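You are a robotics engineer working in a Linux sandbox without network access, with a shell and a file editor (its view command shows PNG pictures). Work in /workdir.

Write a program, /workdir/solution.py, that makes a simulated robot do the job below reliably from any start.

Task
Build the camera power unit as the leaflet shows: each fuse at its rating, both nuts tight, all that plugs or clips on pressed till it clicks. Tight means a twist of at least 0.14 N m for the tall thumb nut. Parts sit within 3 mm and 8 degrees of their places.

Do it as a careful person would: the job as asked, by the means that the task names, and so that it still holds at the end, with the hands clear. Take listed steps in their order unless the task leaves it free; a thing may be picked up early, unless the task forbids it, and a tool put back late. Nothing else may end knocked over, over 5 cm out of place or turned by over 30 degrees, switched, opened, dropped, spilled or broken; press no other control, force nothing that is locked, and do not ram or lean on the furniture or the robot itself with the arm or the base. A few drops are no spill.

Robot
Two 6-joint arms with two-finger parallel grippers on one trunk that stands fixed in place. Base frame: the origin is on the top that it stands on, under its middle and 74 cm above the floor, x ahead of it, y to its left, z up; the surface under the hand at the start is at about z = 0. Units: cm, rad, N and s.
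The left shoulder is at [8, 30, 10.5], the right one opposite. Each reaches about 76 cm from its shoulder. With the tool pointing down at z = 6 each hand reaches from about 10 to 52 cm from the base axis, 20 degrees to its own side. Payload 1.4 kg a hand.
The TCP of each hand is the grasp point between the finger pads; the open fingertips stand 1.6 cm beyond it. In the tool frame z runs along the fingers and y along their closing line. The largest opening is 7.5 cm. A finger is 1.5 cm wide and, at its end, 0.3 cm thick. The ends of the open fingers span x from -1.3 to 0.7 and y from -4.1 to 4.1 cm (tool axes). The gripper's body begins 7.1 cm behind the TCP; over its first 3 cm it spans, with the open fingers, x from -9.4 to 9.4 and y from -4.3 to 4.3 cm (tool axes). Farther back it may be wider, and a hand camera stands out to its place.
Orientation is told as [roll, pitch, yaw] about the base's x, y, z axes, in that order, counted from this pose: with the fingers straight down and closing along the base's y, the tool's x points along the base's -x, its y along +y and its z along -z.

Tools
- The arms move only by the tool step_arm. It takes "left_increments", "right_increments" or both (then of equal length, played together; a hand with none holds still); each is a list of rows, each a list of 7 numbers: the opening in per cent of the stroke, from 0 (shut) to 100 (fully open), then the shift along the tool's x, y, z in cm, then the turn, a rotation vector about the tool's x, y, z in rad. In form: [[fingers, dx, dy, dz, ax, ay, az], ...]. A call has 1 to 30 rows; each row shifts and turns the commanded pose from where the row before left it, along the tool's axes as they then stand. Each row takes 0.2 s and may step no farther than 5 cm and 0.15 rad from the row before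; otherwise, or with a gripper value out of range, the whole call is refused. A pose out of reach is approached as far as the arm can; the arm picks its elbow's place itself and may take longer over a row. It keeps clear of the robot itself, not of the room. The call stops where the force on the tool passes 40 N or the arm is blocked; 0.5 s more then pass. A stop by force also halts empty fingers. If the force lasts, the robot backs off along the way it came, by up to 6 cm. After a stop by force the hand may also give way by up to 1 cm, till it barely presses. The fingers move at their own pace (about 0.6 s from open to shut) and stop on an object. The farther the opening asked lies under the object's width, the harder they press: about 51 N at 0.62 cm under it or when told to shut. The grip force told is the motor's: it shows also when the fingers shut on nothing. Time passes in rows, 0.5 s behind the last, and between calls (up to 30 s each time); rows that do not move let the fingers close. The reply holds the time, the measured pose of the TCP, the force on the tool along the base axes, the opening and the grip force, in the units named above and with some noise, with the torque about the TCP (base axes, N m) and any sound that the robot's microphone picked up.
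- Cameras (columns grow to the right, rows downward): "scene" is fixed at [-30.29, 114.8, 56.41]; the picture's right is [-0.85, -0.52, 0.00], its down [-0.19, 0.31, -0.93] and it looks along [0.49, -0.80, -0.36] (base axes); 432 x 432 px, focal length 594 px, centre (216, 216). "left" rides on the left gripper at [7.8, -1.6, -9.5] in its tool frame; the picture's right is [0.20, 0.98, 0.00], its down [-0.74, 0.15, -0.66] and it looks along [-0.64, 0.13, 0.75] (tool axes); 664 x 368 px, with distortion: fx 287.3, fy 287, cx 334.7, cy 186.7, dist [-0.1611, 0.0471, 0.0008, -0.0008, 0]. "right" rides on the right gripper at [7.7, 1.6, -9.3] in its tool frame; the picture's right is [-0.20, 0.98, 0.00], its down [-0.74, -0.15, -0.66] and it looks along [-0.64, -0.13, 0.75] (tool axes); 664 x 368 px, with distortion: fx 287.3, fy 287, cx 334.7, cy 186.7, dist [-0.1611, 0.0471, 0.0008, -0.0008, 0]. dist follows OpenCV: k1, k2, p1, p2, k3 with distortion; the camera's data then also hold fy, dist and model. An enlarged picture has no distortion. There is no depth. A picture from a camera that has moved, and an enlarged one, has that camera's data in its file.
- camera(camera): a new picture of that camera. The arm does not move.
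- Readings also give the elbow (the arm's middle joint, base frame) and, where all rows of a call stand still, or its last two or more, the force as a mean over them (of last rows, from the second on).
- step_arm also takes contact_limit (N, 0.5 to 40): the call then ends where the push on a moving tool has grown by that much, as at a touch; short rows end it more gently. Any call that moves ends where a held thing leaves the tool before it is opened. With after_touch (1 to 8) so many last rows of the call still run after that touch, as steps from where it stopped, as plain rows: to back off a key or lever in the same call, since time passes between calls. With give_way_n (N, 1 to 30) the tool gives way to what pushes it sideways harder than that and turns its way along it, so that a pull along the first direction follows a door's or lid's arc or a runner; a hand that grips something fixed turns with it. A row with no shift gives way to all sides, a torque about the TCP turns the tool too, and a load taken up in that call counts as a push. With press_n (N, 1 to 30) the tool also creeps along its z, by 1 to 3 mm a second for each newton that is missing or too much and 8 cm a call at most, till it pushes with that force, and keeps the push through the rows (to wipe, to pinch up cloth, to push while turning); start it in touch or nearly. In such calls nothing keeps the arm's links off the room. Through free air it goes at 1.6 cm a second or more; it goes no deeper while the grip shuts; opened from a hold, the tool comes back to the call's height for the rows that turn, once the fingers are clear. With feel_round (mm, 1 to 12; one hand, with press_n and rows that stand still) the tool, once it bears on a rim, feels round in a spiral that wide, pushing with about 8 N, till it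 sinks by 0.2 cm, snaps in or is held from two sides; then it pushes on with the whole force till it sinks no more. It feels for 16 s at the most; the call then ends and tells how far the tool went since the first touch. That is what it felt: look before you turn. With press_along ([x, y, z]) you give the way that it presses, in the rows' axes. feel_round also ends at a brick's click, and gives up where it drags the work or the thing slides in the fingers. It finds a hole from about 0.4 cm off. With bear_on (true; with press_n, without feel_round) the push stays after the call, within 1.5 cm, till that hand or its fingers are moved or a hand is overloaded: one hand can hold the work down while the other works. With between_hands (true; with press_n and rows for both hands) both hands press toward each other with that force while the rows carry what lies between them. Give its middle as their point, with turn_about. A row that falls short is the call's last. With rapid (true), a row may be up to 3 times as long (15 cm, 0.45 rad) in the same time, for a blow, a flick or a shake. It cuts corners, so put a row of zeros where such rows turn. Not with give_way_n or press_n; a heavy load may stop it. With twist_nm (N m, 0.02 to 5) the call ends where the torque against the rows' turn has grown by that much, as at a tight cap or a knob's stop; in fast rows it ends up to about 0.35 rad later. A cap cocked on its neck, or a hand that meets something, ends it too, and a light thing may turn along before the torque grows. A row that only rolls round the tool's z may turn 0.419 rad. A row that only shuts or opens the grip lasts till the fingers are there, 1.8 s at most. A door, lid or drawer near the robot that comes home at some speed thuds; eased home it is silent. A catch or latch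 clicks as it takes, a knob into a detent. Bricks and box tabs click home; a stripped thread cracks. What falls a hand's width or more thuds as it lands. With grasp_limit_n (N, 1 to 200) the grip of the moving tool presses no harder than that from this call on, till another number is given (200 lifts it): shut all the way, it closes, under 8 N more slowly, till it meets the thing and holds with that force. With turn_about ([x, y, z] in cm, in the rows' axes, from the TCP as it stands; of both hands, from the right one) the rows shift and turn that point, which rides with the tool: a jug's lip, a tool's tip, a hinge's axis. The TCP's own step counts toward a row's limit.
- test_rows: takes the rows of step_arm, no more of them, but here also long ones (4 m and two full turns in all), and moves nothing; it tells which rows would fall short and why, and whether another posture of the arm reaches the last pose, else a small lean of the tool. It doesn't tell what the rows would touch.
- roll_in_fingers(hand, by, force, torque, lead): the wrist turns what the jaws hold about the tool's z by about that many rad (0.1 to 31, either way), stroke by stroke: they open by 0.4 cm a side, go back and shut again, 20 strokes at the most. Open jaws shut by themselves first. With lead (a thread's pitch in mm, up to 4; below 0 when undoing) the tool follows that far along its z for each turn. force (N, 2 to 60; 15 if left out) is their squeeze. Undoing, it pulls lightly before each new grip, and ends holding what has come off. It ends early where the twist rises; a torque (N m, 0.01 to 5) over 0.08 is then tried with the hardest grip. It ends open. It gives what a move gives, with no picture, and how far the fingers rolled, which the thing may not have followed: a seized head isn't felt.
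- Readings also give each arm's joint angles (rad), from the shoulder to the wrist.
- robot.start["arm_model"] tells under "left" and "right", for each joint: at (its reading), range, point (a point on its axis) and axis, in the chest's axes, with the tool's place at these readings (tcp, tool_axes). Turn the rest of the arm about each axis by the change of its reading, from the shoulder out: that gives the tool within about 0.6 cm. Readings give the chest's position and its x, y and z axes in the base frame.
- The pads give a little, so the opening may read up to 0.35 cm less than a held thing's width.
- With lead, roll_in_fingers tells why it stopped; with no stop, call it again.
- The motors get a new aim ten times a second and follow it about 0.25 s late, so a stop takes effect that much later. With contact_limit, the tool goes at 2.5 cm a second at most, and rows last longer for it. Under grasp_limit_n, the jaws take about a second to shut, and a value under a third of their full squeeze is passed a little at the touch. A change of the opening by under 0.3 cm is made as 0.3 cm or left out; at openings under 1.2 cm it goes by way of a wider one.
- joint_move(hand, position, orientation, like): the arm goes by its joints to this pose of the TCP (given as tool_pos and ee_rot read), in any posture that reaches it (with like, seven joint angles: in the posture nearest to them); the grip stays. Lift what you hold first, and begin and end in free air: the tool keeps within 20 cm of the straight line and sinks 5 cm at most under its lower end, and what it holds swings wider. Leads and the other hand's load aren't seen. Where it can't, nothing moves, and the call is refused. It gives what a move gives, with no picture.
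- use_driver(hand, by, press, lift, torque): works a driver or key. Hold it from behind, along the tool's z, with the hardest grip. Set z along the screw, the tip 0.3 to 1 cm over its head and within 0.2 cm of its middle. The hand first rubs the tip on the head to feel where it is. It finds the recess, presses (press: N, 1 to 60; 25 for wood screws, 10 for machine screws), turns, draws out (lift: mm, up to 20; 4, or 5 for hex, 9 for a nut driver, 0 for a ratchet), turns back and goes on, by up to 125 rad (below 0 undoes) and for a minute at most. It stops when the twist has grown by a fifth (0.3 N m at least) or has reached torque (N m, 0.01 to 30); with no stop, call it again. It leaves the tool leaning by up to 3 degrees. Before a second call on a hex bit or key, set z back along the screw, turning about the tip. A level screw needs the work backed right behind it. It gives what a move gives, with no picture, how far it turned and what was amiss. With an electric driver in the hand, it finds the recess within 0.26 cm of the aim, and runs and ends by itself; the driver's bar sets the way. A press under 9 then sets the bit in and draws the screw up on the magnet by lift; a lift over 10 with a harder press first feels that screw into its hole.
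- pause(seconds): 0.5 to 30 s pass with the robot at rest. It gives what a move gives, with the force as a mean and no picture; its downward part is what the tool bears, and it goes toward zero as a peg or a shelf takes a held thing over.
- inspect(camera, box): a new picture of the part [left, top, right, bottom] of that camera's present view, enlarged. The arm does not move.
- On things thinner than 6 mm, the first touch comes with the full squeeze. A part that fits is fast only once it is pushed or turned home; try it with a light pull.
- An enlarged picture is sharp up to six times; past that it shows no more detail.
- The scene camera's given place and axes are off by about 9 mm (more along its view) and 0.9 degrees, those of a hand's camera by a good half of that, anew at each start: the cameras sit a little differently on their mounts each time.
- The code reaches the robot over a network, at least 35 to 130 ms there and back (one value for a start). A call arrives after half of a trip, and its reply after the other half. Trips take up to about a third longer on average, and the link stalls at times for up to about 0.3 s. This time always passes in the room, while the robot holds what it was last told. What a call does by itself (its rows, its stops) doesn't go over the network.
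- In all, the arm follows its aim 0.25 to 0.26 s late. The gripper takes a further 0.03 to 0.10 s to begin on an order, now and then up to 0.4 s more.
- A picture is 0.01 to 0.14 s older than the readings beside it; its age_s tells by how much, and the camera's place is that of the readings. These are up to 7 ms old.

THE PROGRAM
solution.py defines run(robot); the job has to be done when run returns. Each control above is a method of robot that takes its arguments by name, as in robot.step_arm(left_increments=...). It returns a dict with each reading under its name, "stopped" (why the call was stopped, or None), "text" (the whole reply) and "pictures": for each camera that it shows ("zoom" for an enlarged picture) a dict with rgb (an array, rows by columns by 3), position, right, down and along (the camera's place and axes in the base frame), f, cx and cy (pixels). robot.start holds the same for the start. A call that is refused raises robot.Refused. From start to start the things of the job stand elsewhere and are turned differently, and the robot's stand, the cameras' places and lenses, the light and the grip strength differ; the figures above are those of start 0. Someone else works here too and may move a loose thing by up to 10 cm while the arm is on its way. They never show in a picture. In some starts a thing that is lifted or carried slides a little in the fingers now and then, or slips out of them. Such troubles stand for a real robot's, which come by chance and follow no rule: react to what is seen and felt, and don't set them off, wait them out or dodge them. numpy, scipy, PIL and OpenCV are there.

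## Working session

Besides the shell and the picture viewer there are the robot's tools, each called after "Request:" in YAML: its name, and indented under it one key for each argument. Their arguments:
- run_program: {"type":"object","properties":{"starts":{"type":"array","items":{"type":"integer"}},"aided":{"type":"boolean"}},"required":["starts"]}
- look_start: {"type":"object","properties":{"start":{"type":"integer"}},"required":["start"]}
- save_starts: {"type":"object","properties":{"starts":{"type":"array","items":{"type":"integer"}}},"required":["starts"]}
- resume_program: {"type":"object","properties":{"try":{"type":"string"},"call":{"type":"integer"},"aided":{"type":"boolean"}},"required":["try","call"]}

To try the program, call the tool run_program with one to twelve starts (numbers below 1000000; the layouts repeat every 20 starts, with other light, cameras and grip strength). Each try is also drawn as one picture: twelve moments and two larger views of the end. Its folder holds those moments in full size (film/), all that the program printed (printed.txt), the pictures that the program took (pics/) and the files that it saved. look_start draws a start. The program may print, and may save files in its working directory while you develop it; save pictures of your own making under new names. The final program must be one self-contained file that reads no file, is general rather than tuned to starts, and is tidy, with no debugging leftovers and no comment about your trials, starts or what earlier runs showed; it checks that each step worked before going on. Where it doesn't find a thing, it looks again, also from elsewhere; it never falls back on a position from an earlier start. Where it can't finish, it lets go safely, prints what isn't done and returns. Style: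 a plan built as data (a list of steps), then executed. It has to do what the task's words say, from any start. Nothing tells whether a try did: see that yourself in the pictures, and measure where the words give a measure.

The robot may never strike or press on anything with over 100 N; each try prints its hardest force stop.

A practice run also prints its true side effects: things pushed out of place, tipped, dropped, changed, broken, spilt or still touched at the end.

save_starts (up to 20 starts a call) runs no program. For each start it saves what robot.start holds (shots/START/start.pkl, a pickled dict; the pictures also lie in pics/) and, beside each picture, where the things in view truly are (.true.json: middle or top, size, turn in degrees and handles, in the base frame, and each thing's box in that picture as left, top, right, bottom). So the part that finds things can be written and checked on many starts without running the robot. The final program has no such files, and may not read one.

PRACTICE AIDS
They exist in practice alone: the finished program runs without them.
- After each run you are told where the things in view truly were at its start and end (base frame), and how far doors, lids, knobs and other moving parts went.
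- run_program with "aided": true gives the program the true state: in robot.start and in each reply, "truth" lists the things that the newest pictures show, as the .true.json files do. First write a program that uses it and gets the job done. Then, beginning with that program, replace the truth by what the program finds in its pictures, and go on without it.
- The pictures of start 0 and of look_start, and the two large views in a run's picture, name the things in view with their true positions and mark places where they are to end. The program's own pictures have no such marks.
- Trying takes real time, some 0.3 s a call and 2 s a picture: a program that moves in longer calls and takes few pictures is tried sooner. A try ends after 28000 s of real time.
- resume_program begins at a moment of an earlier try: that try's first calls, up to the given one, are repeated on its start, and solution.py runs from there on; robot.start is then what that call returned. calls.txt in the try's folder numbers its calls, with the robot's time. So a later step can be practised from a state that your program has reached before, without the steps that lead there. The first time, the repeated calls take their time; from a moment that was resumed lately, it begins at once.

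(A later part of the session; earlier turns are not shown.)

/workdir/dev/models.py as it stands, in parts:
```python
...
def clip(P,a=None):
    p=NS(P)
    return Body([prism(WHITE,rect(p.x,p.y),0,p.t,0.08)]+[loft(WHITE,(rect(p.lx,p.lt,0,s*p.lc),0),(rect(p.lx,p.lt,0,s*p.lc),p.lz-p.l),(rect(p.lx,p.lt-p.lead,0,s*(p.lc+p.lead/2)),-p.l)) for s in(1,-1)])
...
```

```bash
cd /workdir; cat src/g_scene.py src/h_grasp.py
```

```text
# ======================================================================== what is known of the scene

GROUND = [(BENCH, EYE), (TABLE, EYE)]
YAWS = np.array([rot(Z * yaw) for yaw in np.arange(36) * math.pi / 18])
LIKELY, SURE, CLEAR = 0.7, 0.95, 1.15


class Part:
    """One of the things of the job; at is None while it is lost or in a hand, and sure once it was seen from close by."""

    def __init__(self, name, kind):
        self.name, self.kind, self.body = name, kind, kind.body
        self.at, self.sure, self.seated, self.in_hand = None, False, False, False

    @property
    def middle(self):
        return apply(self.at, self.body.middle)


class Scene:
    def __init__(self, parts):
        self.parts, self.scenery, self.reliefs = parts, [(SCENERY, EYE)], {}
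        self.fixed = Relief([(BENCH, EYE), (SCENERY, EYE)])
        self.unknown, self.views, self.mistaken = 7.0, [], []

    def solids(self, without=None):
        return [(part.body, part.at) for part in self.parts if part.at is not None and part is not without]

    def relief(self, without=None):
        solids = self.solids(without)
        key = b"".join(at.tobytes() for _, at in solids)
        if key not in self.reliefs:
            self.reliefs = dict(list(self.reliefs.items())[-2:] + [(key, Relief(solids, self.fixed))])
        return self.reliefs[key]

    def hovering(self, part, at, relief):
        """How far a part at this pose is over what could bear it."""
        points = apply(at, part.kind.points)
        return float((points[:, 2] - relief.height(points)).min())

    def recognise(self, part, views, place, reach, seeds=()):
        """The poses that a part near this place may have, each with its merit, the best first."""
        kind, body, relief = part.kind, part.body, self.relief(part)
        clues = [Clues(view, body, place, reach, GROUND + self.solids(part)) for view in views]
        held = [at for at in kind.holders if norm((apply(at, body.middle) - place)[:2]) < reach + 0.5]
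        turns = np.vstack([(YAWS[:, None] @ kind.rests).reshape(-1, 3, 3), TILTS[::1 + 4 * (len(kind.alike) > 2)]])
        found = []
        for merit, at in guesses(clues, body, turns, place, reach, relief, [*held, *seeds], kind.alike):
            if not any(self.same(kind, at, other, 0.4, 0.25) for other in held):
                ups = (kind.alike[:, None, :3, :3] @ kind.rests[:, 2, :, None]).reshape(-1, 3)
                merit -= 0.08 * ((ups @ at[2, :3]).max() < 0.985) + 0.15 * np.clip(abs(self.hovering(part, at, relief)) - 0.3, 0, 1)
            found.append((merit - 0.6 * self.other_colour(part, at, views), at))
        return sorted(found, key=lambda f: -f[0])

    def weigh(self, part, at, views):
        """The mean merit of a pose, bettered in each view on its own, and the pose as the last view has it."""
        merits, around = [], GROUND + self.solids(part)
        for view in views:
            clues = Clues(view, part.body, apply(at, part.body.middle), 0.5, around)
            clues.soften(0.06 + 0.02 * part.body.radius)
            merit, rough = improve([clues], part.body, at, 0.12, 0.04)
            found = fit([view], part.body, rough, spread_of(rough, 0.1, 0.04, part.body.middle), around)
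            merits.append(0.5 * merit + 1.6 * found.support)
        return np.mean(merits) - 0.6 * self.other_colour(part, at, views), found.at

    def settled(self, part, at, eye, respin=True):
        """A pose as seen from an eye, put right where the part evidently stands in a holder or lies flat."""
        kind, middle = part.kind, apply(at, part.body.middle)
        if len(kind.alike) > 2 and respin:
            level = np.cross(at[:3, 2], Z) if abs(at[2, 2]) < 0.98 else X
            at = at @ spin(Z * math.atan2(level @ at[:3, 1], level @ at[:3, 0]))
        ups = (kind.alike[:, None, :3, :3] @ kind.rests[:, 2, :, None]).reshape(-1, 3)
        up = at[:3, :3] @ ups[np.argmax(ups @ at[2, :3])]
        if up[2] > 0.997:
            at = shift(middle) @ pose(turn_onto(up, Z)) @ shift(-middle) @ at
        over = [at[2, 3] - holder[2, 3] for holder in kind.holders if self.same(kind, at, holder, 0.6, 0.3)]
        over = over[0] if over else self.hovering(part, at, self.relief(part))
        sight = (eye - middle) / max(eye[2] - middle[2], 1)
        return shift(-over * sight) @ at if abs(over) < 0.45 else at

    @staticmethod
    def other_colour(part, at, views):
        """Whether a fuse at this pose has the colour of another rating."""
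        if part.kind not in FUSES.values():
            return False
        points = apply(at, spiral(30) * (0.1, 0.6, 0.3) + 0.6 * Z)
        seen = np.median(np.vstack([view.colours(view.project(points)) for view in views]), 0)
        return part.kind is not max(FUSES.values(), key=lambda kind: unit(kind.body.pieces[0].colour) @ seen)

    @staticmethod
    def same(kind, a, b, along, about):
        """Whether two poses of a part differ by no more than that, as far as its shape tells."""
        turns = np.einsum("kij,ij->k", (a @ kind.alike)[:, :3, :3], b[:3, :3])
        slack = about + (math.pi / 24 if len(kind.alike) > 2 else 0)
        return turns.max() > 1 + 2 * math.cos(slack) and norm(apply(a, kind.body.middle) - apply(b, kind.body.middle)) < along

    def oddities(self, view):
        """At half a view's size: its colours, where the ground shows, where that looks odd, and its odd edges."""
        pixels = np.stack(np.meshgrid(*(np.arange(0, n - 1, 2) + 0.5 for n in view.size)), -1)
        shape, seen = pixels.shape[:2], view.colours(pixels, 0.6)
        reach, normal, colour, which = cast(GROUND + self.solids() + self.scenery + view.own, view.eye, view.rays(pixels.reshape(-1, 2)))
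        look = np.float32(np.c_[colour / 60, normal, np.log(np.minimum(reach, 99)) * 5]).reshape(*shape, -1)
        expected = (cv2.morphologyEx(look, cv2.MORPH_GRADIENT, np.ones((3, 3))).max(2) > 0.4)
        ground = ((which >= 0) & (which < 2) & view.holds(pixels.reshape(-1, 2))).reshape(shape)
        usual = cv2.dilate(paint_likeness(seen, colour.reshape(*shape, 3)), np.ones((3, 3)))
        change = np.linalg.norm(cv2.morphologyEx(seen, cv2.MORPH_GRADIENT, np.ones((3, 3))), axis=2) / (30 + np.linalg.norm(seen, axis=2))
        sharp = np.clip(change / 0.15 - 0.6, 0, 1) * (cv2.dilate(np.uint8(expected), np.ones((3, 3))) == 0)
        return seen, cv2.erode(np.uint8(ground), np.ones((3, 3))), 1 - usual, sharp

    def candidates(self, part, views, oddities, count):
        """Places where the views show something of a part's colours that is not known yet."""
        cell, body, look = 0.3, part.body, looks(part.body)
        grid = np.stack(np.meshgrid(np.arange(-34, 28, cell), np.arange(-54, 54, cell), [0.0]), -1)[:, :, 0]
        ground = cv2.erode(self.fixed.height(grid), np.ones((5, 5)))
        grid[..., 2] = np.minimum(ground, WALL_TOP) + 0.6 * np.min(body.high - body.low)
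        paints = [paint for i, paint in enumerate(look.paints) if (look.paint[SIGHTLINES[:, 2] > 0] == i).mean() > 0.1]
        total, weight = np.zeros(grid.shape[:2]), np.full(grid.shape[:2], 0.5)
        for view, (seen, shown, odd, sharp) in zip(views, oddities):
            like = np.max([paint_likeness(seen, paint) for paint in paints], 0)
            evidence = like * odd + 0.5 * sharp * cv2.dilate(like, np.ones((3, 3)))
            pixels = np.float32(view.project(grid) / 2 - 0.25)
            shown = cv2.remap(shown, pixels, None, cv2.INTER_NEAREST) * (np.linalg.norm(grid - view.eye, axis=2) < 48)
            total += shown * cv2.remap(np.float32(evidence), pixels, None, cv2.INTER_LINEAR)
            weight += shown
        score = cv2.GaussianBlur(total / weight * (ground < 4), (0, 0), 0.4 * body.radius / cell)
        for other in self.parts:
            if other.at is not None:
                near = np.linalg.norm(grid - other.middle, axis=2) < other.body.radius + 1
                score[near] *= other.body.clearance(apply(inv(other.at), grid[near])) > 0.15
        for kind, place in self.mistaken:
            score[np.linalg.norm((grid - place)[..., :2], axis=2) < 0.6 * body.radius] *= kind is not part.kind
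        peaks = (score == cv2.dilate(score, np.ones((5, 5)))) & (score > max(0.2 * score.max(), 0.02))
        return grid[peaks][np.argsort(-score[peaks])[:count]]

    def vacant_holders(self, part):
        return [at for at in part.kind.holders
                if all(body.clearance(apply(inv(other) @ at, part.kind.points)).min() > 0 for body, other in self.solids(part))]

    def best_views(self, views, place, radius, count=3):
        """Those of the views that show a place best."""
        ball, rated = place + 0.7 * radius * spiral(16) * (1, 1, 0.3), []
        for view in views:
            reach = cast(self.scenery + view.own + [(BENCH, EYE)], view.eye, unit(ball - view.eye))[0]
            shown = view.holds(view.project(ball)) & (reach > norm(place - view.eye) - radius - 0.5)
            if shown.mean() > 0.55:
                rated.append((shown.mean() ** 2 * view.f / norm(place - view.eye), view))
        return [view for _, view in sorted(rated, key=lambda r: -r[0])[:count]]

    def suspects(self, part, count):
        """The poses that the views of the survey suggest for a lost part, each with its merit, the best first."""
        for view in self.views:
            view.oddities = view.oddities or self.oddities(view)
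        places = list(self.candidates(part, self.views, [view.oddities for view in self.views], count))
        places += [apply(at, part.body.middle) for at in self.vacant_holders(part) if at[0, 0] > 0
                   and not any(kind is part.kind and norm(place - apply(at, part.body.middle)) < 0.6 for kind, place in self.mistaken)]
        found = []
        for place in places:
            views = self.best_views(self.views, place, part.body.radius, 2)
            if views and max([merit for merit, _ in found], default=0) < CLEAR:
                found.append(self.recognise(part, views, place, 0.6 + 0.35 * part.body.radius)[0])
                note("  suspect", part.name, place, len(views), round(found[-1][0], 2))
        return sorted(found, key=lambda f: -f[0])


def note(*things):
    print(*things)


def keep(view, part, at, tag):
    KEPT.append((view, part, at, tag))


KEPT = []


def said(reply):
    return " | ".join(line for line in reply["text"].split("\n") if not line.startswith(("left_", "right_", "time_s", "chest")))
# ======================================================================== grasps, and chains of them

HOVER = 2.5
PAD = np.array([(x, z) for z in np.arange(-1.1, 1.6, 0.09) for x in np.arange(-2.5, 1, 0.09)
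                if np.interp(z, (-1.16, 1.6), (-2.5, -0.53)) < x < np.interp(z, (-1.16, 1.6), (0.9, 0.7))])


class Grasps:
    """The ways to hold a kind of part: tool poses in its frame, each with its width and a cost for a poor hold."""

    def __init__(self, kind):
        found = [self.on_faces(kind, *grip) for grip in kind.grips]
        self.tools, self.widths, self.costs = (np.concatenate(x) for x in zip(*found))
        askew = (self.tools[:, 2, 2] > -0.999) | (np.linalg.norm(self.tools[:, :2, 3], axis=1) > 0.1)
        self.seat_costs = np.where(askew & kind.threaded, np.inf, 0)

    @staticmethod
    def on_faces(kind, low, high, axis):
        centre, half, closing = (low + high) / 2, (high - low) / 2, np.eye(3)[axis]
        tools = []
        for sign, bearing in itertools.product((1, -1), np.arange(48) * math.pi / 24):
            z = rot(closing * bearing) @ np.roll(closing, 1)
            turn = np.c_[np.cross(sign * closing, z), sign * closing, z]
            wide, _, deep = half @ np.abs(turn)
            aside = np.linspace(-0.7, 0.7, 5) * min(wide, 1.2) if wide < 4 else np.linspace(-4.5, 4.5, 7)
            depths = np.arange(0.35, min(2 * deep + 0.3, 3.4), 0.11 + 0.06 * min(deep, 3)) - deep
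            tools += [pose(turn, centre + turn @ (x, 0, depth - 1.6)) for x in aside for depth in depths]
        tools, width = np.array(tools), 2 * half[axis]
        pad = carried(tools, np.insert(PAD, 1, 0, 1))
        touch = (np.abs(pad - centre) <= half).all(2)
        count = touch.sum(1) + 1e-6
        middle = (pad * touch[..., None]).sum(1) / count[:, None]
        radius = np.sqrt((((pad - middle[:, None]) ** 2).sum(2) * touch).sum(1) / count)
        lever = np.linalg.norm((middle - kind.body.middle * Z)[:, :2], axis=1)
        costs = 0.35 / np.maximum(radius, 0.05) + 0.5 * lever / (0.5 + kind.body.radius / 2)
        keep = radius > 0.17
        hand_at_work = np.vstack([hand_points(width + 0.6), Body(finger_pieces(width + 0.6, FINGER[:2])).outline(0.2)])
        for i in np.array_split(np.flatnonzero(keep), 8):
            keep[i] = kind.body.clearance(carried(tools[i], hand_at_work).reshape(-1, 3), 0.3).reshape(len(i), -1).min(1) > 0.15
        return tools[keep], np.full(keep.sum(), width), costs[keep]


grasps = functools.lru_cache(None)(Grasps)


def open_gap(width, taking):
    """How far the fingers stand apart before they take a part, or after they let it go."""
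    return min(width + (1.1 if taking else 0.6), STROKE)


def way_out(tools):
    """The steepest direction in which the open fingers slide off a part."""
    closing = tools[..., :3, 1]
    return unit(Z - closing * closing[..., 2:])


def strain(arm, tools, widths, relief, taking, rise):
    """A cost for each tool pose at a part: high where the arm or the hand has little room, infinite where it has none."""
    costs = np.full(len(tools), np.inf)
    i = np.flatnonzero((tools[:, 2, 2] < -0.3) & (np.abs(tools[:, 2, 1]) < 0.75))
    over = tools[i].copy()
    over[:, :3, 3] += rise * way_out(over)
    q = arm.linkage.joints(np.array([tools[i], over]))
    spare = np.minimum(q - arm.low, arm.high - q).min((0, 2))
    i, q, spare = i[spare > 0.05], q[0, spare > 0.05], spare[spare > 0.05]
    fits = relief.clear(arm.link_points(arm.linkage.shape(q)[1]), -1)
    i, spare = i[fits], spare[fits]
    for width in np.unique(widths[i]):
        some = np.flatnonzero(widths[i] == width)
        points = np.float32(hand_points(open_gap(width, taking)))
        for coarse in (slice(None, None, 9), slice(None)):
            some = some[relief.clear(carried(np.float32(tools[i[some]]), points[coarse]), HAND_LEVELS[coarse])]
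        placed = carried(np.float32(tools[i[some]]), points)
        shut = relief.clear(carried(tools[i[some]], hand_points(width)[HAND_LEVELS < 2]), 0)
        cramped = sum(~relief.clear(placed, HAND_LEVELS + more) for more in (1, 2))
        costs[i[some]] = np.where(shut, 0.12 * cramped + 0.05 / spare[some] + 0.5 * (1 + tools[i[some], 2, 2]), np.inf)
    return costs


class Stop:
    """A pose where a part is taken or let go, with the cost of each grasp there for each arm."""

    def __init__(self, arms, part, at, taking=True, sunk=False, risk=0.0):
        kind, ways = part.kind, grasps(part.kind)
        self.choices, self.sunk, self.risk, self.costs, self.turns = at @ kind.alike, sunk, risk, {}, {}
        tools, widths = (self.choices[:, None] @ ways.tools).reshape(-1, 4, 4), np.tile(ways.widths, len(kind.alike))
        for arm in arms:
            costs = strain(arm, tools, widths, arm.scene.relief(part), taking, max(HOVER, sunk * kind.entry + 1))
            costs = costs.reshape(len(kind.alike), -1)
            self.costs[arm], self.turns[arm] = costs.min(0), costs.argmin(0)

    def pose(self, arm, grasp):
        return self.choices[self.turns[arm][grasp]]


class Hold:
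    """One leg of a part's way: the arm, the part's pose in its hand, and the poses where it takes it and lets it go."""

    def __init__(self, arm, part, grasp, start, goal, sunk=False):
        ways = grasps(part.kind)
        self.arm, self.part, self.start, self.goal, self.sunk = arm, part, start, goal, sunk
        self.at, self.width = inv(ways.tools[grasp]), ways.widths[grasp]


def spots(arms, part):
    """Free, flat places to put a part down on its way: one for each arm and one for both."""
    relief, reach = arms[0].scene.relief(part), part.body.radius + 0.7
    grid = np.stack(np.meshgrid(np.arange(-24, 15.0), np.arange(-34, 35.0), [0.0]), -1).reshape(-1, 3)
    around = np.array([r * spin(Z * a)[:3, 0] for r in np.arange(0, reach + 0.3, 0.3) for a in np.arange(24) * math.pi / 12])
    heights = relief.height(grid[:, None] + around)
    grid[:, 2] = heights[:, 0]
    grid = grid[(np.ptp(heights, axis=1) < 0.05) & (grid[:, 2] < BOARD_TOP + 0.1)]
    clutter = sum(np.minimum(relief.height(grid, level) - grid[:, 2], 5) for level in (-2, -1))
    off = [np.abs(np.linalg.norm((grid - arm.linkage.foot[:3, 3])[:, :2], axis=1) - 27) for arm in arms]
    return [grid[np.argmin(clutter + 0.3 * o + 0.04 * np.linalg.norm(grid - part.middle, axis=1))] for o in (*off, np.max(off, 0))]


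def way_stops(arms, part):
    kind, scene, stops = part.kind, arms[0].scene, []
    yaws = YAWS[::3] if len(kind.alike) == 1 else YAWS[:18:3]
    for place, near in zip(spots(arms, part), ([arms[0]], [arms[1]], arms)):
        for turn in (yaws[:, None] @ kind.rests[:kind.steady]).reshape(-1, 3, 3):
            at = pose(turn, place) @ shift(-part.body.middle)
            stops.append(Stop(near, part, shift(Z * (place[2] - apply(at, part.body.corners)[:, 2].min())) @ at))
    return stops + [Stop(arms, part, at, sunk=True, risk=0.8) for at in scene.vacant_holders(part)]


def plan_holds(arms, part, seat):
    """The cheapest chain of holds that brings a part from where it lies to its seat."""
    ways = grasps(part.kind)
    first, last = Stop(arms, part, part.at), Stop(arms, part, seat, taking=False, sunk=True)
    for arm in arms:
        last.costs[arm] += ways.seat_costs
    chains = {first: (0.0, [])}

    def extend(stops):
        for arm in arms:
            known = [stop for stop in chains if arm in stop.costs and stop is not last]
            table = np.array([chains[stop][0] + stop.costs[arm] for stop in known])
            taken = table.min(0) + ways.costs + 1
            for stop in (stop for stop in stops if arm in stop.costs):
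                total = taken + stop.costs[arm] + stop.risk
                grasp = total.argmin()
                if total[grasp] < chains.get(stop, (np.inf,))[0]:
                    source = known[table[:, grasp].argmin()]
                    hold = Hold(arm, part, grasp, source.pose(arm, grasp), stop.pose(arm, grasp), stop.sunk)
                    chains[stop] = total[grasp], chains[source][1] + [hold]

    extend([last])
    if chains.get(last, (np.inf,))[0] > 2 * (1.3 + ways.costs.min()) + 0.3:
        stops = way_stops(arms, part) + [last]
        for _ in range(4):
            extend(stops)
    note("plan", part.name, last in chains and (round(chains[last][0], 2), [h.arm.side for h in chains[last][1]]))
    return chains[last][1] if last in chains else plan_handover(arms, part, first, last)


def plan_handover(arms, part, first, last):
    """Two holds that meet in the air, for a part that one hand cannot set upright."""
    ways, pairs = grasps(part.kind), []
    for giver, taker in itertools.permutations(arms):
        give, take = (np.argsort(costs)[:min(np.isfinite(costs).sum(), 400)]
                      for costs in (first.costs[giver] + ways.costs, last.costs[taker] + ways.costs))
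        for a, b in zip(*(RANDOM.choice(some, 600) for some in (give, take) if len(some))) if len(give) and len(take) else ():
            points = apply(inv(ways.tools[a]) @ ways.tools[b], hand_points(open_gap(ways.widths[b], True)))
            points = np.vstack([points, points - HOVER * (inv(ways.tools[a]) @ ways.tools[b])[:3, 2]])
            if hand(round(open_gap(ways.widths[a], False), 1)).clearance(points, 1.0).min() > 0.9:
                pairs.append((first.costs[giver][a] + last.costs[taker][b] + ways.costs[[a, b]].sum(), giver, taker, a, b))
    for _, giver, taker, a, b in sorted(pairs, key=lambda pair: pair[0])[:60]:
        meetings = poses(Rotation.random(4000, RANDOM).as_matrix(), RANDOM.uniform((-16, -10, 10), (2, 10, 22), (4000, 3)))
        q = {arm: arm.linkage.joints(meetings @ ways.tools[grasp]) for arm, grasp in ((giver, a), (taker, b))}
        spare = np.min([np.minimum(q[arm] - arm.low, arm.high - q[arm]).min(1) for arm in q], 0)
        for i in np.argsort(-spare)[:min((spare > 0.25).sum(), 10)]:
            links = [arm.link_points(arm.linkage.shape(q[arm][i, None])[1])[0] for arm in q]
            lowest = min(apply(meetings[i] @ tool, hand_points(3))[:, 2].min() for tool in ways.tools[[a, b]])
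            if lowest > 9 and np.linalg.norm(links[0][:, None] - links[1], axis=2).min() > 16:
                return [Hold(giver, part, a, first.pose(giver, a), meetings[i], None),
                        Hold(taker, part, b, meetings[i], last.pose(taker, b), True)]
    raise Trouble(f"no way was found to grip the {part.name} and bring it to its place")
```

```bash
cd /workdir; cat src/i_look.py src/j_hands.py; cat dev/t_run.py dev/t1.py dev/show.py dev/sol.py dev/build.py
```

```text
# ======================================================================== getting to know the scene


def all_parts():
    """The things of the job, those first that are the hardest to mistake."""
    kinds = [("fuse guard", GUARD), ("battery", BATTERY), ("relay", RELAY), *[("terminal block", TERMINAL)] * 4,
             *[("thumb nut", NUT)] * 2, ("supply module", MODULE), ("tamper contact", TAMPER), ("buzzer", BUZZER),
             *[(f"{amps} A fuse", FUSES[amps]) for amps in (3, 10, 5)], ("battery clip", CLIP), ("2 A fuse", FUSES[2])]
    return [Part(name, kind) for name, kind in kinds]


class Lookout:
    """The two arms as the eyes of the job."""

    def __init__(self, robot):
        self.robot, self.scene = robot, Scene(all_parts())
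        self.arms = left, right = Arm(robot, self.scene, "left"), Arm(robot, self.scene, "right")
        left.other, right.other = right, left

    def get_bearings(self):
        for arm in self.arms:
            self.find_chassis(arm)
        for arm in self.arms:
            self.make_room(arm)
            for view in self.tour(arm, np.array([(-4, 3, PCB_TOP), (3, -3, PCB_TOP)]), 3, 3):
                self.scene.views.append(view)
            if not any(arm.find_fingers() for _ in range(3)):
                raise Trouble(f"the {arm.side} fingers were not seen")
        base = nudged(self.arms[0].linkage.foot, self.arms[0].linkage.errors[:6]) @ inv(self.arms[0].foot)
        self.scene.scenery.append((TRUNK, base))
        self.scene.fixed.add(TRUNK, base)
        self.scene.reliefs.clear()

    def find_chassis(self, arm):
        """From postures that are safe wherever it stands."""
        inward = -np.sign(arm.foot[1, 3])
        turns = np.array([rot((x, y, z)) for x in (-0.1, 0, 0.1) for y in (-0.1, 0, 0.1) for z in (-0.15, 0, 0.15)])
        for x, y, yaw in ((23, 16, 0.7), (20, 15, 0.4), (26, 17, 1.0), (19, 18, 0.8)):
            goal = backward(inv(arm.foot) @ pose(tool_turn(0, -0.1, inward * yaw), (x, -inward * y, 17)))
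            if not arm.command(forward(np.linspace(backward(arm.aim), goal, 12)[1:])[0]):
                continue
            view = arm.look()
            guess = guesses([Clues(view, CHASSIS, CHASSIS.middle, 11, [])], CHASSIS, turns, CHASSIS.middle, 11, Relief([]))[0][1]
            off = view.on_level(view.project(apply(guess, CHASSIS.middle)), CHASSIS.middle[2]) - CHASSIS.middle
            arm.expose(view.moved(shift(-off)))
            sight = turn_onto(Z, unit(view.eye))
            starts = [EYE, EYE, EYE, *[shift(-off) @ guess] * 2]
            found = max((fit([view], BENCH, at, spread_of(at, (0.45, 0.45, 1.3), 0.05, CHASSIS.middle, sight), [(TABLE, EYE)], 500)
                         for at in starts), key=lambda f: f.support)
            note("chassis", arm.side, off, round(found.support, 2), step_between(EYE, found.at))
            if found.support > 0.27:
                arm.linkage.foot = shift(-off) @ arm.linkage.foot
                arm.linkage.learn(view.q, view.moved(inv(found.at)).at, found.spread)
                return
        raise Trouble("the chassis was not found")

    @staticmethod
    def make_room(arm):
        """Park the other arm, high up and swung outward."""
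        other = arm.other
        parked = np.array([0.45 * np.sign(other.foot[1, 3]), -0.25, 1.25, 1.35, 0, 0])
        if other.stride(other.q, parked) > 3:
            other.travel(parked)

    @staticmethod
    def tour(arm, targets, times, most, near=20, far=29):
        """Views from a few postures, in which each target shows so many times."""
        q, cameras, shown = arm.vantages(targets, near, far)
        wanted, fresh = np.full(len(targets), float(times)), np.ones(len(q))
        for _ in range(most):
            gain = shown @ wanted ** 2 / len(targets) * fresh
            if len(q) == 0 or gain.max() < 0.01:
                return
            best = np.argmax(gain / (150 + arm.stride(q, arm.q)))
            fresh *= np.clip(np.linalg.norm(cameras[:, :3, 3] - cameras[best, :3, 3], axis=1) / 12, 0, 1)
            try:
                arm.travel(q[best])
            except Trouble:
                continue
            view = arm.look()
            if arm.anchor(view) or len(arm.linkage.sightings) > 3:
                wanted = np.maximum(wanted - shown[best], 0)
                yield view

    def survey(self, arms):
        """Take pictures of all the room that parts may lie in."""
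        for arm in arms:
            outward = np.sign(arm.foot[1, 3])
            targets = np.array([(x, outward * y, 0.0) for x in range(-24, 19, 3) for y in range(0, 46, 3)])
            targets[:, 2] = self.scene.fixed.height(targets)
            self.make_room(arm)
            views = list(self.tour(arm, targets[self.scene.fixed.height(targets, 5) < 4], 2, 8))
            self.scene.views = [view for view in self.scene.views if view.arm is not arm] + views

    def take_stock(self):
        self.survey(self.arms[::-1])
        for part in self.scene.parts:
            merit, at = (self.scene.suspects(part, 3) or [(0, None)])[0]
            part.at = at if merit > LIKELY else None
            note("stock", part.name, round(merit, 2), None if at is None else apply(at, part.body.middle))
        self.scene.unknown = 0.0

    def arm_near(self, place):
        return min(self.arms, key=lambda arm: norm(arm.linkage.foot[:3, 3] - place))

    def close_ups(self, place, radius, arm=None):
        """Enlarged views of a place, each from another side."""
        arm = arm or self.arm_near(place)
        self.make_room(arm)
        top = place + Z * max(self.scene.relief().height(place) - place[2], 0)
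        q, cameras, shown = arm.vantages(top[None], 12 + radius, 19 + radius, 5000)
        q, sides = q[shown[:, 0]], unit(cameras[shown[:, 0], :3, 3] - place)
        novelty = 1 - 0.5 * np.abs(sides[:, 2] - 0.8)
        for _ in range(min(len(q), 6)):
            best = np.argmax(novelty / (100 + arm.stride(q, arm.q)))
            novelty *= np.clip(np.linalg.norm(sides - sides[best], axis=1), 0, 1)
            try:
                arm.travel(q[best])
            except Trouble:
                continue
            arm.anchor(arm.look())
            yield arm.look(place, radius)

    def examine(self, part, guess):
        """Look from close by whether a part lies about there, and how. True if it does."""
        scene, body = self.scene, part.body
        part.at, place, reach = guess, apply(guess, body.middle), 0.4 + 0.25 * body.radius
        views, ranking = [], []
        for view in itertools.islice(self.close_ups(place, body.radius + reach), 3):
            views.append(view)
            found = scene.recognise(part, [view], place, reach, [guess])
            rivals = [at for _, at in distinct(found[:3] + ranking[:3], part.kind.alike, 4)]
            rivals += [rivals[0] @ spin(Z * math.pi)] * (len(part.kind.alike) == 1)
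            ranking = distinct([scene.weigh(part, at, views) for at in rivals], part.kind.alike, 4)
            lead = ranking[0][0] - ranking[1][0] if len(ranking) > 1 else 1
            note("examine", part.name, [round(m, 2) for m, _ in found[:3]], [round(m, 2) for m, _ in ranking])
            keep(view, part, ranking[0][1], "examine")
            if ranking[0][0] < 0.6 * SURE and len(views) > 1 or ranking[0][0] > SURE and lead * len(views) > 0.12:
                break
        part.sure = bool(ranking) and ranking[0][0] > 0.9 * SURE
        part.at = scene.settled(part, ranking[0][1], views[-1].eye) if part.sure else None
        if not part.sure:
            scene.mistaken.append((part.kind, place))
        return part.sure

    def locate(self, part):
        """Make sure where and how a part lies; if it is lost, look for it again and again."""
        if part.sure or part.at is not None and self.examine(part, part.at):
            return
        for arms in ([], [self.arms[part.kind in (RELAY, BUZZER, TAMPER, GUARD, BATTERY, CLIP)]], self.arms, self.arms):
            self.survey(arms)
            if len(arms) > 1:
                self.scene.mistaken.clear()
            if any(merit > 0.7 * LIKELY and self.examine(part, at) for merit, at in self.scene.suspects(part, 5)[:2 + len(arms)]):
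                return
        raise Trouble(f"the {part.name} was not found")
# ======================================================================== handling the parts


class Worker(Lookout):
    def bring(self, part, seat):
        """Take a part, by as many holds as it needs, and put it into its seat."""
        for _ in range(8):
            self.locate(part)
            holds = plan_holds(self.arms, part, seat)
            try:
                self.take(holds[0])
                if holds[0].sunk is None:
                    self.hand_over(*holds)
                    holds = holds[1:]
                self.put(holds[0])
                if len(holds) == 1:
                    return
            except Trouble as trouble:
                print(f"{part.name}: {trouble}")
                self.recover(part)
        raise Trouble(f"the {part.name} could not be brought to its place")

    def recover(self, part):
        raise Trouble("no recovery")

    def sight(self, arm, part, at, along, about, radius=None):
        """Fit a part that is expected at a pose in a new enlarged view."""
        view = arm.look(apply(at, part.body.middle), radius or part.body.radius + 2 * np.max(along) + 0.2)
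        view.own = [own for own in view.own if own[0] is not part.body]
        around, spread = GROUND + self.scene.solids(part), spread_of(at, along, about, part.body.middle)
        found = max((fit([view], part.body, at, spread * share, around) for share in (1, 1, 0.25)), key=lambda f: f.support)
        note("sight", part.name, round(found.support, 2), found.count, apply(found.at, part.body.middle) - apply(at, part.body.middle),
             rotvec(found.at[:3, :3] @ at[:3, :3].T))
        keep(view, part, found.at, "sight")
        return view, found

    def take(self, hold):
        arm, part, grip = hold.arm, hold.part, inv(hold.at)
        self.make_room(arm)
        arm.open_to(open_gap(hold.width, True))
        tool = hold.start @ grip
        arm.travel(arm.linkage.joints(shift(HOVER * way_out(tool)) @ tool))
        arm.anchor(arm.look())
        view, found = self.sight(arm, part, hold.start, 0.2, (0.03, 0.03, 0.06))
        if found.support < 0.25:
            part.sure = False
            raise Trouble("it does not lie where it was seen")
        part.at = self.scene.settled(part, found.at, view.eye, False)
        arm.drift = shift(apply(part.at, part.body.middle) - apply(found.at, part.body.middle)) @ arm.drift
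        tool = part.at @ grip
        arm.slide(shift(0.7 * way_out(tool)) @ tool)
        arm.ease_to(tool, 0.06, 3, pace=0.7)
        note("at part", step_between(tool, arm.tool), arm.reply[arm.side + "_ft_force"])
        hold.at = inv(arm.tool) @ part.at
        arm.open_to(0, grasp_limit_n=part.kind.squeeze)
        note("gripped", arm.gap, hold.width, arm.reply[arm.side + "_gripper_force"])
        if abs(arm.gap - hold.width + 0.1) > 0.4:
            part.sure = False
            raise Trouble("the grip missed it")
        hold.at = shift(-apply(hold.at, apply(grip, (0, 0, 0)))[1] * Y) @ hold.at
        held = any(self.scene.same(part.kind, part.at, at, 0.4, 0.3) for at in part.kind.holders)
        arm.load, part.at, part.in_hand, part.sure = hold, None, True, False
        if held:
            arm.slide(shift(1.3 * Z) @ arm.tool, 0.7)
        arm.rise(HOVER - 1.0 * held)
        self.check_hold(arm, 0.15, 0.1)

    def check_hold(self, arm, along, about):
        """See how the load sits in the fingers; gives the view."""
        hold, part = arm.load, arm.load.part
        at = arm.tool @ hold.at
        view = arm.look(apply(at, part.body.middle), part.body.radius + 0.8)
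        spread = spread_of(at, (along, 0.05, along), (0.02, about, 0.02), apply(inv(hold.at), 0.8 * Z), arm.tool[:3, :3])
        around = GROUND + self.scene.solids()
        found = max((fit([view], part.body, at, spread * share, around) for share in (1, 1, 0.25)), key=lambda f: f.support)
        seen = inv(view.at @ inv(arm.linkage.mount)) @ found.at
        note("in hand", part.name, round(found.support, 2), found.count, apply(seen, part.body.middle) - apply(hold.at, part.body.middle),
             rotvec(seen[:3, :3] @ hold.at[:3, :3].T), "gap", arm.gap)
        keep(view, part, found.at, "hand")
        if found.support > 0.2:
            hold.at = seen
        return view

    def line_up(self, arm, goal, height):
        """Bring the load to this height over a pose, by what the camera shows of both."""
        hold = arm.load
        for level in (height + 0.5, height, height):
            arm.ease_to(shift(level * Z) @ goal @ inv(hold.at), 0.04 if level == height else 0.15, 3)
            view = self.check_hold(arm, 0.04, 0.02)
            spread = spread_of(EYE, 0.08, 0.004, goal[:3, 3])
            found = fit([view], BENCH, EYE, spread, [(TABLE, EYE), *self.scene.solids(), *arm.carried()])
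            if found.support > 0.2:
                arm.drift = inv(found.at) @ arm.drift
            miss = (arm.tool @ hold.at)[:3, 3] - goal[:3, 3]
            note("line up", round(found.support, 2), found.count, apply(found.at, goal[:3, 3]) - goal[:3, 3], "miss", miss,
                 rotvec((arm.tool @ hold.at)[:3, :3] @ goal[:3, :3].T))
            if level == height and norm(miss[:2]) < 0.05:
                break

    def put(self, hold):
        arm, part, kind = hold.arm, hold.part, hold.part.kind
        self.make_room(arm)
        arm.travel(arm.linkage.joints(shift(max(HOVER, hold.sunk * kind.entry + 1) * Z) @ hold.goal @ inv(hold.at)))
        arm.anchor(arm.look())
        if hold.sunk:
            self.line_up(arm, hold.goal, kind.entry + 0.2)
            self.insert(arm)
        else:
            self.check_hold(arm, 0.06, 0.04)
            arm.slide(shift(0.6 * Z) @ hold.goal @ inv(hold.at))
            arm.ease_to(shift(-0.03 * Z) @ hold.goal @ inv(hold.at), 0.06, 2, pace=0.5)
        self.let_go(arm)
        view, found = self.sight(arm, part, part.at, 0.15, 0.05)
        part.sure = found.support > 0.25
        if part.sure:
            part.at = found.at if hold.sunk else self.scene.settled(part, found.at, view.eye)
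        note("left at", step_between(hold.goal, found.at))

    def insert(self, arm):
        hold = arm.load
        for force in (6, 15, 28):
            arm.press(force, 1.6)
            note("  height", step_between(hold.goal, arm.tool @ hold.at))

    def let_go(self, arm):
        hold = arm.load
        hold.part.at, hold.part.in_hand, arm.load = arm.tool @ hold.at, False, None
        arm.open_to(open_gap(hold.width, False))
        arm.rise(HOVER)

    def hand_over(self, give, take):
        giver, taker, part = give.arm, take.arm, give.part
        giver.travel(giver.linkage.joints(give.goal @ inv(give.at)))
        self.check_hold(giver, 0.06, 0.04)
        taker.open_to(open_gap(take.width, True))
        taker.travel(taker.linkage.joints(giver.tool @ give.at @ inv(take.at) @ shift(-3.5 * Z)), room=0.5)
        view, found = self.sight(taker, part, giver.tool @ give.at, 0.3, 0.03)
        if found.support < 0.2:
            raise Trouble("the other hand did not see it")
        tool = found.at @ inv(take.at)
        taker.slide(tool @ shift(-2.5 * Z))
        taker.ease_to(tool, 0.08, 3, pace=1.0)
        take.at = inv(taker.tool) @ found.at
        taker.open_to(0, grasp_limit_n=part.kind.squeeze)
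        note("handed", taker.gap, take.width)
        if abs(taker.gap - take.width + 0.1) > 0.4:
            raise Trouble("the other hand missed it")
        giver.load, taker.load = None, take
        giver.open_to(open_gap(give.width, True))
        giver.slide(giver.tool @ shift(-5 * Z))
        self.check_hold(taker, 0.15, 0.05)
import pickle,time,traceback
np.set_printoptions(precision=3,suppress=True,linewidth=200)
T0=time.time();ROBOT=[]
def note(*things):
    t=max(a.reply['time_s'] for a in ROBOT[0].arms) if ROBOT else 0
    print(f'[{t:5.0f} {time.time()-T0:5.0f}]',*things)
def pack(v,tag):
    d={k:x for k,x in v.__dict__.items() if k not in('arm','own','found','rgb','valid','oddities')}
    d.update(side=v.arm.side,tag=tag,rgb=np.clip(v.rgb*0.8,0,255).astype('u1'),valid=np.packbits(v.valid),gap=getattr(v,'gap',v.arm.gap),hand=v.own[0][1] if v.own else None)
    return d
def keep(view,part,at,tag):
    d=pack(view,tag);d.update(name=part.name,part_at=at,time=max(a.reply['time_s'] for a in ROBOT[0].arms));KEPT.append(d)
def dump(w):
    pickle.dump(dict(V=KEPT,survey=[pack(v,'survey') for v in w.scene.views],parts=[(p.name,p.at) for p in w.scene.parts],
        link={a.side:a.linkage.__dict__ for a in w.arms}),open('views.pkl','wb'))
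def run(robot):
    w=Worker(robot);ROBOT.append(w)
    try:
        w.get_bearings();w.take_stock()
        P={p.name:p for p in w.scene.parts[::-1]}
        for name,seat in (('relay',(-5.5,-3.8,2.9)),('tamper contact',(5,-4,2.4)),('3 A fuse',(-2,6.8,3.3)),('terminal block',(-5.8,10.2,3.0))):
            try: w.bring(P[name],shift(seat))
            except Trouble as e:
                print('FAILED',name,e)
                if any(a.load for a in w.arms): break
    except Exception: traceback.print_exc(file=__import__('sys').stdout)
    finally: dump(w)
from tools import *
import os
run=int(sys.argv[1]);t0,t1=float(sys.argv[2]),float(sys.argv[3]);st=sys.argv[4] if len(sys.argv)>4 else '*'
V,D=loadviews(run,st)
K={p.name:p.body for p in all_parts()}
V=[v for v in V if t0<=v.time<=t1][:12]
ims=[]
for v in V:
    im=draw(v,[(K[v.name],v.part_at)],count=250)
    h,w=im.shape[:2];ims.append(im[:,max(0,w//2-240):w//2+240])
sheet(ims,cols=3,labels=[f'{v.time:.0f} {v.tag} {v.name}' for v in V],scale=0.9)
import glob as _g
for _f in sorted(_g.glob('/workdir/src/*.py')):
    exec(compile(open(_f).read(),_f,'exec'),globals())
import pickle,json,sys,time
np.set_printoptions(precision=3,suppress=True,linewidth=200)
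import glob,sys
def source(skip=()):
    return '\n\n'.join(open(f).read() for f in sorted(glob.glob('/workdir/src/*.py')) if not any(s in f for s in skip))
if __name__=='__main__':
    extra=''.join('\n\n'+open(f).read() for f in sys.argv[1:])
    open('/workdir/solution.py','w').write(source()+extra)
```

```bash
cd /workdir; cat dev/tools.py; ls runs; ls runs/013* | head -30; ls shots | head -30; nproc; free -g
```

```text
from sol import *
def campose(c):
    u,_,v=np.linalg.svd(np.c_[c['right'],c['down'],c['along']]);return pose(u@v,c['position'])
def draw(view,items,scene=(),scale=1,count=1500):
    im=np.clip(view.rgb,0,255).astype('u1')
    im=cv2.resize(im,None,fx=scale,fy=scale,interpolation=cv2.INTER_CUBIC)
    for i,(body,at) in enumerate(items):
        e=Edges(view,body,at,list(scene)+[x for j,x in enumerate(items) if j!=i],count)
        for p in (e.pixels+0.5)*scale-0.5:
            u,v=np.rint(p).astype(int)
            if 0<=v<im.shape[0] and 0<=u<im.shape[1]: im[v,u]=(255,0,255)
            if scale>=2: im[v:v+2,u:u+2]=(255,0,255)
    return im[::-1,::-1].copy()
def sheet(ims,out='/workdir/v/a.png',cols=3,labels=None,scale=1):
    if scale!=1: ims=[cv2.resize(i,None,fx=scale,fy=scale,interpolation=cv2.INTER_AREA) for i in ims]
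    h=max(i.shape[0] for i in ims);w=max(i.shape[1] for i in ims)
    W=np.zeros((h*((len(ims)+cols-1)//cols),w*cols,3),'u1')
    for j,i in enumerate(ims):
        y,x=j//cols*h,j%cols*w
        W[y:y+i.shape[0],x:x+i.shape[1]]=i
        if labels: cv2.putText(W,str(labels[j]),(x+3,y+14),0,0.45,(255,255,0))
    cv2.imwrite(out,W[...,::-1])
def calibrate(make,P,obs,free=None,iters=4,prior=0.3,count=700,wide=(2.5,1.5,1,0.7),verbose=True):
    """obs: list of dict(view, at, spread, scene). Joint fit of the model's numbers and the poses."""
    P=dict(P);P0=dict(P);free=free or list(P)
    for it in range(iters):
        body=make(P)
        dE=[]
        for k in free:
            b2=make({**P,k:P[k]+1e-3})
            dE.append((np.array([(q.corners[a],q.corners[b]) for p,q in zip(body.pieces,b2.pieces) for a,b,_,_ in p.edges])-body.ends)/1e-3)
        dE=np.array(dE);G=[]
        for o in obs:
            f=fit([o['view']],body,o['at'],o['spread'],o.get('scene',()));o['at']=f.at;o['support']=f.support
            o['spread']=spread_of(f.at,0.05,0.005,body.middle)
            e=Edges(o['view'],body,f.at,o.get('scene',()),count)
            if len(e.points)<10 or f.support<0.12: continue
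            d=dE[:,e.edge];d=d[:,:,0]*(1-e.share[:,None])+d[:,:,1]*e.share[:,None]
            G.append((o,np.c_[(d*e.gradient).sum(2).T,e.jacobian],*e.search(1)))
        n=len(free);x=np.zeros(n+6*len(G));off=np.array([P[k]-P0[k] for k in free])
        for w in (wide if it<iters-1 else (1,0.7,0.6,0.6)):
          for _ in range(2):
            H=np.zeros((len(x),len(x)));g=np.zeros(len(x));H[:n,:n]=np.eye(n)/prior**2;g[:n]=-(off+x[:n])/prior**2;rs=[]
            for i,(o,Jm,rating,place) in enumerate(G):
                ix=np.r_[:n,n+6*i:n+6*i+6]
                miss=place-(Jm@x[ix])[:,None];near=rating*np.exp(-miss**2/2/w**2);t=near.sum(1);wt=t/(t+.15)
                r=(near*miss).sum(1)/(t+1e-9)
                H[np.ix_(ix,ix)]+=(Jm.T*wt)@Jm;g[ix]+=Jm.T@(wt*r);rs.append(np.sqrt((wt*r*r).sum()/wt.sum()))
                H[ix[n:],ix[n:]]+=1
            x+=np.linalg.solve(H,g)
        for i,k in enumerate(free): P[k]+=x[i]
        for i,(o,*_) in enumerate(G): o['at']=nudged(o['at'],x[n+6*i:n+6*i+6])
        if verbose: print('iter',it,'rms',np.mean(rs).round(3),'support',np.round([o['support'] for o in obs],2))
    sd=np.sqrt(np.diag(np.linalg.inv(H)))[:n]
    if verbose: print('  '.join(f'{k}={P[k]:.3f}({s*1000:.0f})' for k,s in zip(free,sd)))
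    return P
def loadpic(f):
    c=json.load(open(f[:-4]+'.json'));c['rgb']=cv2.imread(f)[...,::-1].copy();return c
def calibrate2(make,P,groups,free=None,iters=4,prior=0.1,count=700,wide=(2.5,1.5,1,0.7),pose_sd=(1,1,1,.2,.2,.2),pace=1):
    """groups: list of dict(at, obs=[dict(view,arg,scene)]); one pose per group; make(P,arg)."""
    P=dict(P);P0=dict(P);free=free or list(P)
    for g in groups: g['at0']=g['at']
    for it in range(iters):
        cache={};G=[];last=it>=iters-2
        for gi,g in enumerate(groups):
          for o in g['obs']:
            a=o.get('arg')
            if a not in cache:
                body=make(P,a);dE=[]
                for k in free:
                    b2=make({**P,k:P[k]+1e-3},a)
                    dE.append((np.array([(q.corners[i],q.corners[j]) for p,q in zip(body.pieces,b2.pieces) for i,j,_,_ in p.edges])-body.ends)/1e-3)
                cache[a]=body,np.array(dE)
            body,dE=cache[a]
            e=Edges(o['view'],body,g['at'],o.get('scene',()),count)
            if len(e.points)<10: continue
            d=dE[:,e.edge];d=d[:,:,0]*(1-e.share[:,None])+d[:,:,1]*e.share[:,None]
            G.append((gi,np.c_[(d*e.gradient).sum(2).T,e.jacobian],*e.search(1 if last else pace)))
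        n=len(free);x=np.zeros(n+6*len(groups));off=np.r_[[P[k]-P0[k] for k in free],np.concatenate([step_between(g['at0'],g['at']) for g in groups])]
        pr=1/np.r_[np.full(n,prior),np.concatenate([g.get('sd',pose_sd) for g in groups])]**2
        for w in (wide if not last else (1.5,1,0.7,0.6)):
          for _ in range(2):
            H=np.diag(pr);gr=-(off+x)*pr;rs=[];su=[]
            for i,Jm,rating,place in G:
                ix=np.r_[:n,n+6*i:n+6*i+6]
                miss=place-(Jm@x[ix])[:,None];near=rating*np.exp(-miss**2/2/w**2);t=near.sum(1);wt=t/(t+.15)/(w/0.6)**2*0.3
                r=(near*miss).sum(1)/(t+1e-9)
                H[np.ix_(ix,ix)]+=(Jm.T*wt)@Jm;gr[ix]+=Jm.T@(wt*r);rs.append(np.sqrt((wt*r*r).sum()/(wt.sum()+1e-9)));su.append((rating*np.exp(-miss**2/2)).max(1).mean())
            x+=np.linalg.solve(H,gr)
        for i,k in enumerate(free): P[k]+=x[i]
        for i,g in enumerate(groups): g['at']=nudged(g['at'],x[n+6*i:n+6*i+6])
    print('rms',np.mean(rs).round(3),'support',np.round(su,2))
    sd=np.sqrt(np.diag(np.linalg.inv(H)))[:n]
    print('  '.join(f'{k}={P[k]:.3f}({s*1000:.0f})' for k,s in zip(free,sd)))
    return P
class NS:
    def __init__(s,P): s.__dict__.update(P)
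def unpack(d):
    v=View.__new__(View);v.own=[];v.__dict__.update(d);v.rgb=d['rgb'].astype(np.float32)/0.8
    v.valid=np.unpackbits(d['valid'])[:v.rgb.shape[0]*v.rgb.shape[1]].reshape(v.rgb.shape[:2]);return v
def loadviews(run,start="*"):
    D=pickle.load(open(glob.glob(f'/workdir/runs/{run:03d}_start{start}/views.pkl')[0],'rb'));return [unpack(d) for d in D['V']],D
import glob
def topdown(v,x0,x1,y0,y1,z,s=30,grid=1):
    xs=np.arange(x1,x0,-1/s);ys=np.arange(y1,y0,-1/s)
    P=np.stack([*np.meshgrid(xs,ys,indexing='ij'),np.full((len(xs),len(ys)),z)],-1)
    px=v.project(P);im=np.clip(v.colours(px)*0.85,0,255).astype('u1').copy()
    im[v.holds(px.reshape(-1,2)).reshape(im.shape[:2])==0]=0
    for x in np.arange(np.ceil(x0),x1,grid):
        r=min(int((x1-x)*s),im.shape[0]-1);im[r,::4]=(255,255,0);cv2.putText(im,f'{x:g}',(0,r),0,0.35,(255,0,255))
    for y in np.arange(np.ceil(y0),y1,grid):
        c=int((y1-y)*s);im[::4,min(c,im.shape[1]-1)]=(255,255,0);cv2.putText(im,f'{y:g}',(c,im.shape[0]-3),0,0.35,(255,0,255))
    return im
def crop(v,c,r,s=300,im=None):
    p=v.project(c);h=r*v.f/norm(v.eye-c)
    M=np.array([[-s/2/h,0,s/2+p[0]*s/2/h],[0,-s/2/h,s/2+p[1]*s/2/h]])
    return cv2.warpAffine(np.clip(v.rgb*0.9,0,255).astype('u1') if im is None else im,M,(s,s),flags=cv2.INTER_CUBIC)
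002_start4
003_start4
004_start4
005_start4
006_start4
007_start4
008_start4
009_start4
010_start4
011_start4
012_start0
012_start7
013_start7
014_start0
014_start3
014_start7
015_start20
015_start7
016_start104
016_start20
016_start41
016_start62
016_start7
016_start83
calls.txt
film
film.png
pics
printed.txt
solution.py
views.pkl
0
1
10
11
12
13
14
15
16
17
18
19
2
3
4
5
6
7
8
9
2
               total        used        free      shared  buff/cache   available
Mem:               3           0           3           0           0           3
Swap:              0           0           0
```

View /workdir/start0/pics/000_scene.png

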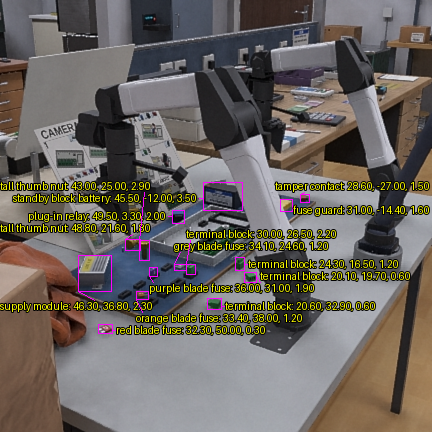

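```bash
cd /workdir; cat dev/t3.py; python3 - <<'E'
import pickle,glob,numpy as np,cv2
L=[pickle.load(open(f,'rb')) for f in sorted(glob.glob('runs/016_*/log.pkl'))]
W=np.full((600,1200,3),255,'u1')
for j in range(6):
    x0,y0=(j%3)*400+200,(j//3)*300+150
    cv2.line(W,(x0-190,y0),(x0+190,y0),(200,200,200));cv2.line(W,(x0,y0-140),(x0,y0+140),(200,200,200))
    for k in range(-20,21,5): cv2.line(W,(x0-3,y0-k*7),(x0+3,y0-k*7),(0,0,0));cv2.line(W,(x0+k*9,y0-3),(x0+k*9,y0+3),(0,0,0))
    for l,col in zip(L[:3],((255,0,0),(0,160,0),(0,0,255))):
        for r in l:
            dq=(r['q']-r['q0'])[j]*1e3;lead=(r['aim']-r['q'])[j]*1e3
            cv2.circle(W,(int(x0+np.clip(dq,-21,21)*9),int(y0-np.clip(lead,-20,20)*7)),1,col,-1)
cv2.imwrite('v/a.png',W)
print(len(L[0]),L[0][0])
E
```

```text
def run(robot):
    w=Worker(robot);ROBOT.append(w);a=w.arms[1];L=[]
    def jm(T):
        e=Rotation.from_matrix(T[:3,:3]@TOOL_DOWN).as_euler('xyz')
        r=a.take(robot.joint_move(hand='right',position=[float(x) for x in T[:3,3]],orientation=[float(x) for x in e]));a.aim=inv(a.foot)@T
    D=np.array([3.,4,6,4,4,5])*1e-3;LEV=np.array([36,34,34,26,20,13])
    def go(goal,scheme,first):
        qd=backward(goal);read=forward(a.q)[0];qa=backward(a.aim);lag=qa-a.q;dl=qd-a.q
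        n=int(norm(goal[:3,3]-read[:3,3])/1.0)+1
        if scheme=='int':
            rows=np.linspace(qa,qd+lag,n+1)[1:]
        elif scheme=='db':
            s=np.sign(dl)*(np.abs(dl)*LEV>0.02)
            new=np.where(s==0,np.clip(lag,-.6*D,.6*D),s*D if first else s*np.maximum(s*lag,D))
            rows=np.linspace(a.q,qd,n+1)[1:]+new
        elif scheme=='dither':
            if first: go.b=np.zeros(6)
            else: go.b=go.b+0.7*dl
            rows=np.vstack([np.linspace(qa,qd,n+1)[1:]+go.b,[qd+go.b+k*D for k in (3,-3,2.4,-2,1.6,-1.2,0.8,0)]])
        elif scheme=='dither2':
            if first: go.b=np.zeros(6)
            else: go.b=go.b+0.7*dl
            rows=np.vstack([np.linspace(qa,qd,n+1)[1:]+go.b,[qd+go.b+k*D for k in (2.2,2.2,-1.8,-1.8,1.4,1.4,-1.0,-1.0,0)]])
        q0=a.q;a.command(forward(rows)[0]);e=forward(a.q)[0][:3,3]-goal[:3,3]
        L.append(dict(s=scheme,first=first,q0=q0,q=a.q,aim=backward(a.aim),e=e,qd=qd));return e
    try:
        for T in (pose(tool_turn(0,-0.1,0.7),(28,-10,11)),pose(tool_turn(0,-0.7,0.4),(40,-15,14))):
            jm(T);base=a.aim.copy()
            for scheme in ('int','db','dither','dither2'):
                E=[]
                for i in range(4):
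                    goal=shift(RANDOM.normal(0,0.2,3)-Z*(1.5*(i%2)))@base
                    E.append([norm(go(goal,scheme,k==0)) for k in range(3)])
                print(scheme,np.mean(E,0),np.max(E,0))
    except Exception: traceback.print_exc(file=__import__('sys').stdout)
    print(T0,time.time());pickle.dump(L,open('log.pkl','wb'))
96 {'s': 'int', 'first': True, 'q0': array([0.7363023 , 0.17426832, 1.68265876, 1.17748933, 0.00333329,
       0.03410624]), 'q': array([ 0.73690121,  0.17421337,  1.6818155 ,  1.1927002 , -0.00542475,
        0.03674221]), 'aim': array([ 0.73572384,  0.17484906,  1.67875881,  1.19528996, -0.01052236,
        0.03756038]), 'e': array([-0.16911684, -0.20432363, -0.03608742]), 'qd': array([ 0.73717208,  0.17758664,  1.67581849,  1.18825614, -0.00371017,
        0.03698654])}
```

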